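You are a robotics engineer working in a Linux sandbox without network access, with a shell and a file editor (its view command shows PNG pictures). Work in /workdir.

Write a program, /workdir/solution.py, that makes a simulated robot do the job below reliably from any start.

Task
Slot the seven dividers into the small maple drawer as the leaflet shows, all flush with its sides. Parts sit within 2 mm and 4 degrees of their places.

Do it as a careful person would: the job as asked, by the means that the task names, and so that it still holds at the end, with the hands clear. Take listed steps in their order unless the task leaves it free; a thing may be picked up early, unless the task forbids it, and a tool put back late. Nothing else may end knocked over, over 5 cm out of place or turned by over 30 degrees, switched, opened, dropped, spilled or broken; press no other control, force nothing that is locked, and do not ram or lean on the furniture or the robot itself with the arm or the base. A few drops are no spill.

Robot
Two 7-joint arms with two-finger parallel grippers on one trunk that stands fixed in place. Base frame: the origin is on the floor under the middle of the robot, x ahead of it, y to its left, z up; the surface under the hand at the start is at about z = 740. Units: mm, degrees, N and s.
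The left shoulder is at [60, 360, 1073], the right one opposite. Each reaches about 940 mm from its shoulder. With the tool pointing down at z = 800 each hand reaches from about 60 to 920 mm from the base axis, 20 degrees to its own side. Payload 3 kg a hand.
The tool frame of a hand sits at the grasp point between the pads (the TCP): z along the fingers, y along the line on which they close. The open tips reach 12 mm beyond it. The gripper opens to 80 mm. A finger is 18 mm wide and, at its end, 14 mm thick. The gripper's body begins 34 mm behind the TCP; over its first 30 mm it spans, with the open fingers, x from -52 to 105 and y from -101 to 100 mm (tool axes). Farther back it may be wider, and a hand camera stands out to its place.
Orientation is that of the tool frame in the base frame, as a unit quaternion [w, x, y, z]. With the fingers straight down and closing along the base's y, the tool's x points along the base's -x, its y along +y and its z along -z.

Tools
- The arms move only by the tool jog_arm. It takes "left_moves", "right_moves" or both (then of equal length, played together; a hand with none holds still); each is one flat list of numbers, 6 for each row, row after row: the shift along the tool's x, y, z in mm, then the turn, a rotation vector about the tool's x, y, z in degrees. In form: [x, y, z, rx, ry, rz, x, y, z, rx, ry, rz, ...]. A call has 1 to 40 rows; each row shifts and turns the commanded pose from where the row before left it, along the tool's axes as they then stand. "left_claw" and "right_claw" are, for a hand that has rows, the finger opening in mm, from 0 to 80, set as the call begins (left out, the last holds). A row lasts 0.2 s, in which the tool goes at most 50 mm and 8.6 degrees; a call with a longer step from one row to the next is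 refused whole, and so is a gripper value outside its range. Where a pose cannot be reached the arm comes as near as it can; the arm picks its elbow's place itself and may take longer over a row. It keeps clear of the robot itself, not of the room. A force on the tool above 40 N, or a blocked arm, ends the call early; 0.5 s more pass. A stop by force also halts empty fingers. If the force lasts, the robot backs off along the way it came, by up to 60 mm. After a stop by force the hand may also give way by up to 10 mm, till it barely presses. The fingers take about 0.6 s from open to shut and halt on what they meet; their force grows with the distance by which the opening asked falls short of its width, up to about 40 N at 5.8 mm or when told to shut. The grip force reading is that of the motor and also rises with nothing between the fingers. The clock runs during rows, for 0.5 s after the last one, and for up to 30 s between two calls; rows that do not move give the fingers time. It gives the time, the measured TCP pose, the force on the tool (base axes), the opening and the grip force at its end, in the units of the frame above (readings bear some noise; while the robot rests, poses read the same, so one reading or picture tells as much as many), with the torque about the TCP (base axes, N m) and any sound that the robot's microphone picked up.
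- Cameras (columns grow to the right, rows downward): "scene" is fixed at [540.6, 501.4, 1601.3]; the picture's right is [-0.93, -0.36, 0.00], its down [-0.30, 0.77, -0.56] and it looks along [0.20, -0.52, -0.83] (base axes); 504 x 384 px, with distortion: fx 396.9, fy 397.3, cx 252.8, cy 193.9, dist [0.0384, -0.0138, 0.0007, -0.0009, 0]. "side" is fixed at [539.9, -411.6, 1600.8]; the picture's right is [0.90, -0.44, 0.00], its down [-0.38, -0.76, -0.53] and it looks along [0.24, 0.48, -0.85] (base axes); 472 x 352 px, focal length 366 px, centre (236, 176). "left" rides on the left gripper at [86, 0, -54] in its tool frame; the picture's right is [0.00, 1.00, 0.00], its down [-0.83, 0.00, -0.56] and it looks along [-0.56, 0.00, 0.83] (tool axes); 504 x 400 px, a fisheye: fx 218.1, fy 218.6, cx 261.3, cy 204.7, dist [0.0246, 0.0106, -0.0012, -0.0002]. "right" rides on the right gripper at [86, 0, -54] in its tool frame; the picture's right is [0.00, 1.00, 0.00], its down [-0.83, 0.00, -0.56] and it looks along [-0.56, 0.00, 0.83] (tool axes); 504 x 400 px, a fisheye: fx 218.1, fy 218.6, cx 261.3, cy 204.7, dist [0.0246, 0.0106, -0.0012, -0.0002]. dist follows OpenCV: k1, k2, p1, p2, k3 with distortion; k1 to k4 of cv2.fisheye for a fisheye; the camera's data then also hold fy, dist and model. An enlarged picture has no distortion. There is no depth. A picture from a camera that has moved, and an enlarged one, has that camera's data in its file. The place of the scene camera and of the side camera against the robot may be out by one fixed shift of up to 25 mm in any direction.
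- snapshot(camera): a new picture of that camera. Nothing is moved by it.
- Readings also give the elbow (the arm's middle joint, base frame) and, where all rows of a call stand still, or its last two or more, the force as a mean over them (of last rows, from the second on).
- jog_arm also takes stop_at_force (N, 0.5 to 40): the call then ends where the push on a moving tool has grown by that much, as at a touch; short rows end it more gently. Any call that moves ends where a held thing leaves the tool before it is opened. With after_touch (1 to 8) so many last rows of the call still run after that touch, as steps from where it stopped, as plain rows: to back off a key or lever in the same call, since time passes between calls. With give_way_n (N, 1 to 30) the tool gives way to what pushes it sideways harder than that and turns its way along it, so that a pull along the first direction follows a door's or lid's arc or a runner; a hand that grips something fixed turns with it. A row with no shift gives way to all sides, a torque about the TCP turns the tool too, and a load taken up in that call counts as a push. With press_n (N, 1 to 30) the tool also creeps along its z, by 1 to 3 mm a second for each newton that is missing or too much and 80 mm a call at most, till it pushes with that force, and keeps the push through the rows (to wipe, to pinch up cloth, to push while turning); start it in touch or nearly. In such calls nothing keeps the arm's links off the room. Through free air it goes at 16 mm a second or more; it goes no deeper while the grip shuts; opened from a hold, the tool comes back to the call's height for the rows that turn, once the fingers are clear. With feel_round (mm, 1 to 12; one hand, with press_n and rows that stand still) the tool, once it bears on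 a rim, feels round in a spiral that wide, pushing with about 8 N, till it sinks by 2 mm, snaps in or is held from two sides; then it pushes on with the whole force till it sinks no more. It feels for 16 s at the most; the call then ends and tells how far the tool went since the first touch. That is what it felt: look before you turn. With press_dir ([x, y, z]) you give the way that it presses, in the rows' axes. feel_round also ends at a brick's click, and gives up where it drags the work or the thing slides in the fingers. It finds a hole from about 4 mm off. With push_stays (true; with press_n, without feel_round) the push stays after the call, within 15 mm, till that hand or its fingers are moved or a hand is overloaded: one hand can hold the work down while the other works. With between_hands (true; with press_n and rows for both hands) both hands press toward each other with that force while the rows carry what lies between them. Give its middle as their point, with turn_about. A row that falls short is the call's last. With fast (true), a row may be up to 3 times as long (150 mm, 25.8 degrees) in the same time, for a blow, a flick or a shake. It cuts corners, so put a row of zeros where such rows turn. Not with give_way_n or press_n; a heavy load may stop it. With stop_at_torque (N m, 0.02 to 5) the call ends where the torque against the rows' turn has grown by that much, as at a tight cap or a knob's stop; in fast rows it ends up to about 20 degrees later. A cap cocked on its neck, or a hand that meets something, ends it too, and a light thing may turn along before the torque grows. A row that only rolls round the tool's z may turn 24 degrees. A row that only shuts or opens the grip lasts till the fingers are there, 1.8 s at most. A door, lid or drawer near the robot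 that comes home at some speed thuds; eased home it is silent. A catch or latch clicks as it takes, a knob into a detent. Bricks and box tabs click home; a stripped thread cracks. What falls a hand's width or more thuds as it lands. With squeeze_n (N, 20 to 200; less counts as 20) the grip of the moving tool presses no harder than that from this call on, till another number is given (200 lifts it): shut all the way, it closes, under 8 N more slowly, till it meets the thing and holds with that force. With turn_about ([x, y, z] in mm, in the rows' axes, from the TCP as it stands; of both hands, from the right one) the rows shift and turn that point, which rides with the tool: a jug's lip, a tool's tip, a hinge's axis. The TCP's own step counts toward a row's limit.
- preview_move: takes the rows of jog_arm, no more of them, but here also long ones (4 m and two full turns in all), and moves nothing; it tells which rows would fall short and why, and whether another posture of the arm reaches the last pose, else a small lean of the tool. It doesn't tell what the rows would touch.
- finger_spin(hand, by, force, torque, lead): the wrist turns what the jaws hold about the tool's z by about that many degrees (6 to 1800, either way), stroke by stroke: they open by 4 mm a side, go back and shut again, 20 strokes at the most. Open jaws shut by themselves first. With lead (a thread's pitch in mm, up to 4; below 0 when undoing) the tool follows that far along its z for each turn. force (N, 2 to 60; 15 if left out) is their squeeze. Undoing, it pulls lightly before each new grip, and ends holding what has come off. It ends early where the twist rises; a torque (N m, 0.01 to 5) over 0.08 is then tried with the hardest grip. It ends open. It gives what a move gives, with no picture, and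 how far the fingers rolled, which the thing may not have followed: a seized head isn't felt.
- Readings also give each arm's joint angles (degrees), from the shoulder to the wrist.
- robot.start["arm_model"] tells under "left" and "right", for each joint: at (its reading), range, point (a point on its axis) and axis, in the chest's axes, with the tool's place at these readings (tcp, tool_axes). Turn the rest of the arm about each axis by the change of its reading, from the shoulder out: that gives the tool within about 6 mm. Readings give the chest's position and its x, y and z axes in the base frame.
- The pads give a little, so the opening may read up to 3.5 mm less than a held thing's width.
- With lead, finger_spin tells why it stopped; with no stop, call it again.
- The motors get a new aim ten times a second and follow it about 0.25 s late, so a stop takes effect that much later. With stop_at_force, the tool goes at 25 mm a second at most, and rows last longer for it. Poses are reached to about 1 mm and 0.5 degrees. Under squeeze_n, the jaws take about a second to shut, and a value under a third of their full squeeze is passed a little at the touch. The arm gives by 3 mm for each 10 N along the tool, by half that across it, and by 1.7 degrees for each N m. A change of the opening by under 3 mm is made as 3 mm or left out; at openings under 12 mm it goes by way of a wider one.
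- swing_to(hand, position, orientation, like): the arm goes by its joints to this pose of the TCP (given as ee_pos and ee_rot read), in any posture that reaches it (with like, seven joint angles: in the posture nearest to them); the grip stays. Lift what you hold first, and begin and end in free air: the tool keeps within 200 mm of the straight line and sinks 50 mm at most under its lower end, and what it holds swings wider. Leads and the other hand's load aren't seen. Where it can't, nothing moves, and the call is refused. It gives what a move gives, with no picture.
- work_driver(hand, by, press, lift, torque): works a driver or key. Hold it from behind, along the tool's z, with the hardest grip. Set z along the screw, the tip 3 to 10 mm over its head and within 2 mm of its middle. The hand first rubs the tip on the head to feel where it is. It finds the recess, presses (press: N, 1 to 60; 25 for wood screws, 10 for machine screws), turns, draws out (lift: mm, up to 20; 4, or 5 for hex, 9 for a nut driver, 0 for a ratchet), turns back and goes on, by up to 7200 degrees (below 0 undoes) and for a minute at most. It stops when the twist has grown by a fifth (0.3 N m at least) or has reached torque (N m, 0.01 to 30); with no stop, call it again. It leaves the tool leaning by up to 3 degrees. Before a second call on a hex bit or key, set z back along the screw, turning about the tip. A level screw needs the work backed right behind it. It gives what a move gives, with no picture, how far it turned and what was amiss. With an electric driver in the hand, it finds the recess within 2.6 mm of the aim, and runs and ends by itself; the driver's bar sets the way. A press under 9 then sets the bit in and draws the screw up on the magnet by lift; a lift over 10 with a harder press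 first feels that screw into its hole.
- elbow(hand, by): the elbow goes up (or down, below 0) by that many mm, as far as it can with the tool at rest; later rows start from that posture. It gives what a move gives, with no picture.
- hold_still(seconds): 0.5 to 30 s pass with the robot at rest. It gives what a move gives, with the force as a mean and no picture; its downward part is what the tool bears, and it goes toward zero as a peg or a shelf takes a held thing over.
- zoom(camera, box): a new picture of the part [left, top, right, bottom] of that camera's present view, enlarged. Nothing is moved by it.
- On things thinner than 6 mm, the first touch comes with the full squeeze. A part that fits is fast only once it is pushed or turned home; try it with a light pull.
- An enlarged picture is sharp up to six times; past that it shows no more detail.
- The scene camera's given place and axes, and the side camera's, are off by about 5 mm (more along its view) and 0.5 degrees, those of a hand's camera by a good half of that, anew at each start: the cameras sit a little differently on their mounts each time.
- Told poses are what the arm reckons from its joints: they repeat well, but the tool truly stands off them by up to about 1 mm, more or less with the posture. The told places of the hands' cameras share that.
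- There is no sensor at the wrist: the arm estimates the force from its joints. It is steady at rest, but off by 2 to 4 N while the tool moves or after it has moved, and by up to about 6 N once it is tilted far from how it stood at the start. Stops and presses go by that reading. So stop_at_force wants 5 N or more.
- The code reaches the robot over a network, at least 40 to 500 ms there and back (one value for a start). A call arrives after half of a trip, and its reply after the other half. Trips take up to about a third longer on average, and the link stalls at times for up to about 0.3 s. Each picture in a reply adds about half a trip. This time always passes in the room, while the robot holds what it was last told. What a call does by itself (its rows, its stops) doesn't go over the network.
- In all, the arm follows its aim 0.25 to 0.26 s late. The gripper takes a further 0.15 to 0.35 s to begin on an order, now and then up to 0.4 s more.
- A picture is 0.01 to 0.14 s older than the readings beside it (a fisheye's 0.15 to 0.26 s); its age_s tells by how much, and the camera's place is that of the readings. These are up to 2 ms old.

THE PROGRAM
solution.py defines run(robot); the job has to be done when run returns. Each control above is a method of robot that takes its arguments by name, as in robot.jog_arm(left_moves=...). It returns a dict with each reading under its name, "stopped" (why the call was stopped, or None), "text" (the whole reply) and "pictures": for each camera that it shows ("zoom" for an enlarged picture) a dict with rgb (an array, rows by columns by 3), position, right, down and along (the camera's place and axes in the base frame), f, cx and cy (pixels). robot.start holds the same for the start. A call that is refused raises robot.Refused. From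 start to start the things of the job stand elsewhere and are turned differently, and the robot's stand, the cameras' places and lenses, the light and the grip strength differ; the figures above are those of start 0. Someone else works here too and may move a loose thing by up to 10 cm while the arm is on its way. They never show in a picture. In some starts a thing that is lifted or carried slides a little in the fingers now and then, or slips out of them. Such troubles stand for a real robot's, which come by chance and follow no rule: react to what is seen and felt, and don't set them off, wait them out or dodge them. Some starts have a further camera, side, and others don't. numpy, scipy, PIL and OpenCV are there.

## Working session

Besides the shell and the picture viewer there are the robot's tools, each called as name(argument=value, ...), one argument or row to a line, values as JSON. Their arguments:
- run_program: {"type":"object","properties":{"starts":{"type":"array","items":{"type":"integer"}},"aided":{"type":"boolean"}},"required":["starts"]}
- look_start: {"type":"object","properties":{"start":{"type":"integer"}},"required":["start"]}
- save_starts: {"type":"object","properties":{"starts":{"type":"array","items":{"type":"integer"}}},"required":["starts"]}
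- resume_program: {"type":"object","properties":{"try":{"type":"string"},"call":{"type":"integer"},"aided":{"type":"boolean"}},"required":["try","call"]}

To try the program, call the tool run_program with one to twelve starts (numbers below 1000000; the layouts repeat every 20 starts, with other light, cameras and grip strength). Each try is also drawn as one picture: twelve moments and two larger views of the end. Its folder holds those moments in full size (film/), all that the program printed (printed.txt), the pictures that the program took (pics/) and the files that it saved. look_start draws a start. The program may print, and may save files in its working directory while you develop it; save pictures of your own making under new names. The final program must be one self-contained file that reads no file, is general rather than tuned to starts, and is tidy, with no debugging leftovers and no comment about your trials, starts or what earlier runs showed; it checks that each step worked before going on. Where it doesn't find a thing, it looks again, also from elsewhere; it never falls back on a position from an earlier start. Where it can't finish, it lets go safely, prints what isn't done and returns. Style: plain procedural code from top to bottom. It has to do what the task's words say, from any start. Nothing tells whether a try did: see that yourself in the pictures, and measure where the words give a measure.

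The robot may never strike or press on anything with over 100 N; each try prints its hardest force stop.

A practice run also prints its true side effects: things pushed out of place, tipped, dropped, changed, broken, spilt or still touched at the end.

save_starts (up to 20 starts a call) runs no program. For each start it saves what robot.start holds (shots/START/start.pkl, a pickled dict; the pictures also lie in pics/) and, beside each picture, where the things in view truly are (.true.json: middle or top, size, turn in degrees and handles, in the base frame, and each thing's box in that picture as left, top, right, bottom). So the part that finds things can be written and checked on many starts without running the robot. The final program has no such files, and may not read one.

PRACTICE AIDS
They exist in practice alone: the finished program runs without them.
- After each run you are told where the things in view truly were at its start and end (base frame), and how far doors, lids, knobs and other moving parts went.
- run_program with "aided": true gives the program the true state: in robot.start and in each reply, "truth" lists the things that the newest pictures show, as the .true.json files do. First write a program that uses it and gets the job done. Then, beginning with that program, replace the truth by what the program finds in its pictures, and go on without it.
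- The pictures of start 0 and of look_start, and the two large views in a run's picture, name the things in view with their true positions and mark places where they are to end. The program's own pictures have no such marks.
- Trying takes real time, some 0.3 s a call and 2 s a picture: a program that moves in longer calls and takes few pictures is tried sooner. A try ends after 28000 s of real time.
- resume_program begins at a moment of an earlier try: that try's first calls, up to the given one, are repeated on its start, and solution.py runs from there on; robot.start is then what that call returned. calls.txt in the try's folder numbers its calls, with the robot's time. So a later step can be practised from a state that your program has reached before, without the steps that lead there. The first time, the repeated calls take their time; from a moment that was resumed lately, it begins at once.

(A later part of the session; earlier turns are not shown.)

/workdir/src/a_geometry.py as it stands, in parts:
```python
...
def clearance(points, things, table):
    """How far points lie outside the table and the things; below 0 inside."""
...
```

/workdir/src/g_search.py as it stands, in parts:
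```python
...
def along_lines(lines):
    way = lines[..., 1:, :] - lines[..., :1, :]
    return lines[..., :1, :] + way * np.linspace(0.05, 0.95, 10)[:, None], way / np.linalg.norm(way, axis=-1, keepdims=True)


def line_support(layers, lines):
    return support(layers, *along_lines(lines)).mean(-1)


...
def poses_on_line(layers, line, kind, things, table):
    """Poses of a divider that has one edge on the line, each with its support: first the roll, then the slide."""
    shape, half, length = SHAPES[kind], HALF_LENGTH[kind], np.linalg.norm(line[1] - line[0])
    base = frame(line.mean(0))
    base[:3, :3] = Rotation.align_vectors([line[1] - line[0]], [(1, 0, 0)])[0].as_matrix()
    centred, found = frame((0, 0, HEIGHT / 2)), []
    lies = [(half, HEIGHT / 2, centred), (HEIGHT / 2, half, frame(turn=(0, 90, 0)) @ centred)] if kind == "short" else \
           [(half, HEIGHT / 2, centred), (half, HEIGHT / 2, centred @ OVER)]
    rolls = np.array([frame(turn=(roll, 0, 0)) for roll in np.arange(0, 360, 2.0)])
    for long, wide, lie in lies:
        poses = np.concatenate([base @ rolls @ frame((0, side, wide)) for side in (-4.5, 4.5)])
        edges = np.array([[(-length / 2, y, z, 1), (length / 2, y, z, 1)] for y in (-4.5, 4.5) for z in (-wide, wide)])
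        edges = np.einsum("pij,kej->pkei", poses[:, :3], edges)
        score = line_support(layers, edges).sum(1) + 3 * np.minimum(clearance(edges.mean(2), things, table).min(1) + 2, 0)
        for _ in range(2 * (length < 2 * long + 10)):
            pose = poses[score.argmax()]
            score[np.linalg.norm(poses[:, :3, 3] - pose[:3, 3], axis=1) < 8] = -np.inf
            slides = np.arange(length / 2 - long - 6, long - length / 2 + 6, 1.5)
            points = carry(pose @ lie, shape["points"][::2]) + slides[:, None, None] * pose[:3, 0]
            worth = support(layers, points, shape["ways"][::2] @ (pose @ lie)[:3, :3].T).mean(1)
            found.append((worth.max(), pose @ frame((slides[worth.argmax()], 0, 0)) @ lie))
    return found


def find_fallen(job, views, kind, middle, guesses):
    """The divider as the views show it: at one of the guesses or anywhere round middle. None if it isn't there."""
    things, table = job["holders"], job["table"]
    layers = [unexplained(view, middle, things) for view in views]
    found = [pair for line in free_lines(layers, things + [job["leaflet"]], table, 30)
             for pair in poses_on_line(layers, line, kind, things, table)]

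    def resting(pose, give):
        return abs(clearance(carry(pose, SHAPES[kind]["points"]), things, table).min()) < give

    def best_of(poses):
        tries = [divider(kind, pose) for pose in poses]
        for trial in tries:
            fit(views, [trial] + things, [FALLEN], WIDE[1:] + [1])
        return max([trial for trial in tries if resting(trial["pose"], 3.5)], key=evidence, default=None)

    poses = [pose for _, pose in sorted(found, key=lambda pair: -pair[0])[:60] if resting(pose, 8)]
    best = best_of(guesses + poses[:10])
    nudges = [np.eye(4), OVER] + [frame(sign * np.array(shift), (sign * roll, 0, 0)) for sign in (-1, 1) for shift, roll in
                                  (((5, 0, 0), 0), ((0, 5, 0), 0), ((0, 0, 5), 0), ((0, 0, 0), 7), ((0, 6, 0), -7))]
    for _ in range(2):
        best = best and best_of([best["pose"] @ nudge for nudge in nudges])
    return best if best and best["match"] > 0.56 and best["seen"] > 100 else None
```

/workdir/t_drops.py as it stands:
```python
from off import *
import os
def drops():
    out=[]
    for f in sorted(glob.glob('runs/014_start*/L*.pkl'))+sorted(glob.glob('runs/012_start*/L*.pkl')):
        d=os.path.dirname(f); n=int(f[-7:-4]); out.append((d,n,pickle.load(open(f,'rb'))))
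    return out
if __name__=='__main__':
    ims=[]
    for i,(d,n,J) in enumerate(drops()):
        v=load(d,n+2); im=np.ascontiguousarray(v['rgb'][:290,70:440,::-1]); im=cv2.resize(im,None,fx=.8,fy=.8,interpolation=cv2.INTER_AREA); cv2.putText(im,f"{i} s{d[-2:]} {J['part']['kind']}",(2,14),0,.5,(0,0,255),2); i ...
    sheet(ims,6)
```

View /workdir/tmp/a.png

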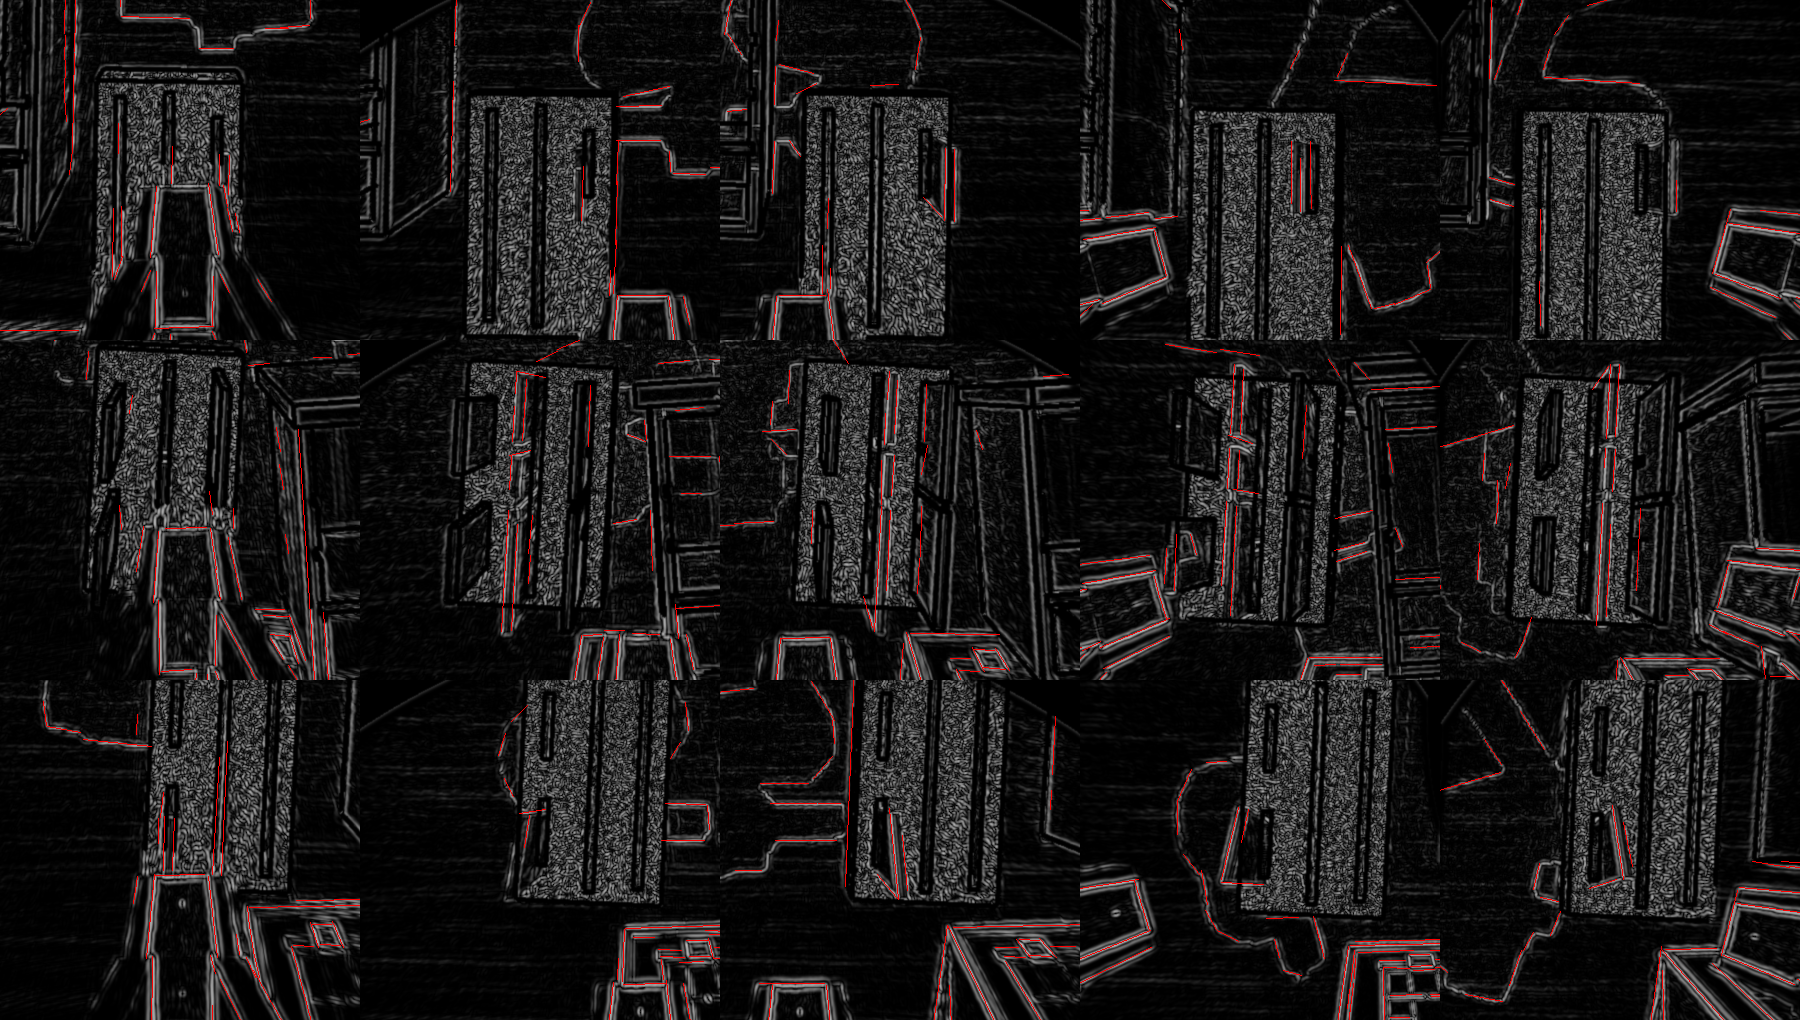

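```bash
cd /workdir && python - <<'EOF'
s=open('src/g_search.py').read()
s=s.replace('''        score = line_support(layers, edges).sum(1) + 3 * np.minimum(clearance(edges.mean(2), things, table).min(1) + 2, 0)
        for _ in range(2 * (length < 2 * long + 10)):''','''        gap = clearance(along_lines(edges)[0][..., ::3, :], things, table).min((1, 2))
        score = line_support(layers, edges).sum(1) - 2 * np.maximum(-gap - 2, 0) - 0.04 * np.clip(gap - 3, 0, 25)
        for _ in range(3 * (length < 2 * long + 10)):''')
s=s.replace("table, 30)","table, 20)")
s=s.replace('''    poses = [pose for _, pose in sorted(found, key=lambda pair: -pair[0])[:60] if resting(pose, 8)]
    best = best_of(guesses + poses[:10])''','''    poses = (pose for _, pose in sorted(found, key=lambda pair: -pair[0]) if resting(pose, 8))
    best = best_of(guesses + list(itertools.islice(poses, 12)))''')
open('src/g_search.py','w').write(s)
EOF
python t_fall.py | cut -c1-100
```

```text
0 41 cross up 7.6s [643. -50. 806.] up [-0.27  0.06  0.96] 0.64/0.37/1213
1 41 long 6.9s [629. -40. 790.] up [ 0.24 -0.92  0.32] 0.61/0.34/1081
2 41 long 6.8s [ 613. -153.  781.] up [ 0.23  0.97 -0.01] 0.77/0.44/1007
3 42 long 6.2s [694. 215. 773.] up [-0.   -0.01 -1.  ] 0.79/0.53/845
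4 42 long 7.5s [675. -64. 797.] up [0.36 0.93 0.05] 0.71/0.40/1081
5 42 cross down 6.4s [ 689. -233.  774.] up [-0.    0.01  1.  ] 0.77/0.51/792
6 43 long 6.9s [615.   2. 797.] up [ 0.35 -0.93  0.12] 0.69/0.42/1094
7 43 cross down 6.8s [550.   1. 794.] up [0.33 0.94 0.02] 0.73/0.41/1051
8 43 short 3.1s [683. 373. 773.] up [ 0.  0. -1.] 0.78/0.53/244
9 44 long 7.0s [585. 468. 786.] up [ 0.   -0.57  0.82] 0.77/0.47/1178
10 44 long 6.4s [ 594. -122.  774.] up [0. 0. 1.] 0.80/0.55/893
11 44 short 3.4s [ 530. -172.  772.] up [ 0.    0.01 -1.  ] 0.79/0.58/306
12 45 long 7.1s [697. 249. 767.] up [-0.  1. -0.] 0.81/0.52/1249
13 45 long 6.6s [ 688. -209.  773.] up [ 0.   -0.01  1.  ] 0.84/0.55/852
14 45 cross down 7.1s [673.  10. 785.] up [-0.26 -0.96 -0.12] 0.77/0.46/1138
15 46 long 6.1s [ 747. -164.  774.] up [-0.   -0.01 -1.  ] 0.83/0.51/721
16 46 cross down 5.8s [ 744. -110.  773.] up [ 0. -0.  1.] 0.76/0.46/733
17 46 short 3.9s [571. 179. 807.] up [ 0. -1.  0.] 0.77/0.42/359
18 47 short 4.0s [638.  90. 778.] up [-0.81 -0.59 -0.01] 0.63/0.39/325
19 47 short 3.3s [ 759. -173.  781.] up [ 0.26  0.01 -0.97] 0.75/0.47/319
20 47 short 3.6s [634. 471. 773.] up [ 0.   -0.01  1.  ] 0.69/0.44/290
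21 53 cross up 7.2s [716. 142. 784.] up [ 0.26 -0.97 -0.03] 0.77/0.43/1203
22 53 long 7.0s [660. 137. 800.] up [0.12 0.96 0.25] 0.74/0.43/1191
23 53 long 6.8s [669.  68. 804.] up [ 0.24 -0.    0.97] 0.81/0.50/1079
24 54 cross up 6.4s [775. 185. 744.] up [-0.  1. -0.] 0.87/0.54/874
25 55 long 7.5s [608. 176. 807.] up [-0.  1. -0.] 0.77/0.50/1097
26 55 long 7.7s [603.  49. 827.] up [-0.03  0.27  0.96] 0.75/0.46/1093
27 55 cross down 5.9s [ 589. -109.  774.] up [ 0.   -0.02  1.  ] 0.88/0.61/830
28 57 short 3.8s [580. 181. 813.] up [-0.48 -0.   -0.88] 0.76/0.50/325
29 57 short 3.6s [ 699. -137.  767.] up [-0. -1.  0.] 0.81/0.55/360
30 57 short 3.7s [662.  92. 812.] up [-0.53  0.07 -0.84] 0.76/0.48/356
31 29 cross up 7.7s [719.  55. 782.] up [ 0.26 -0.97  0.  ] 0.71/0.42/1285
32 30 cross down 6.4s [ 726. -133.  773.] up [-0.    0.01  1.  ] 0.81/0.55/861
33 32 long 6.2s [690. 370. 774.] up [ 0.   -0.02 -1.  ] 0.73/0.45/1007
```

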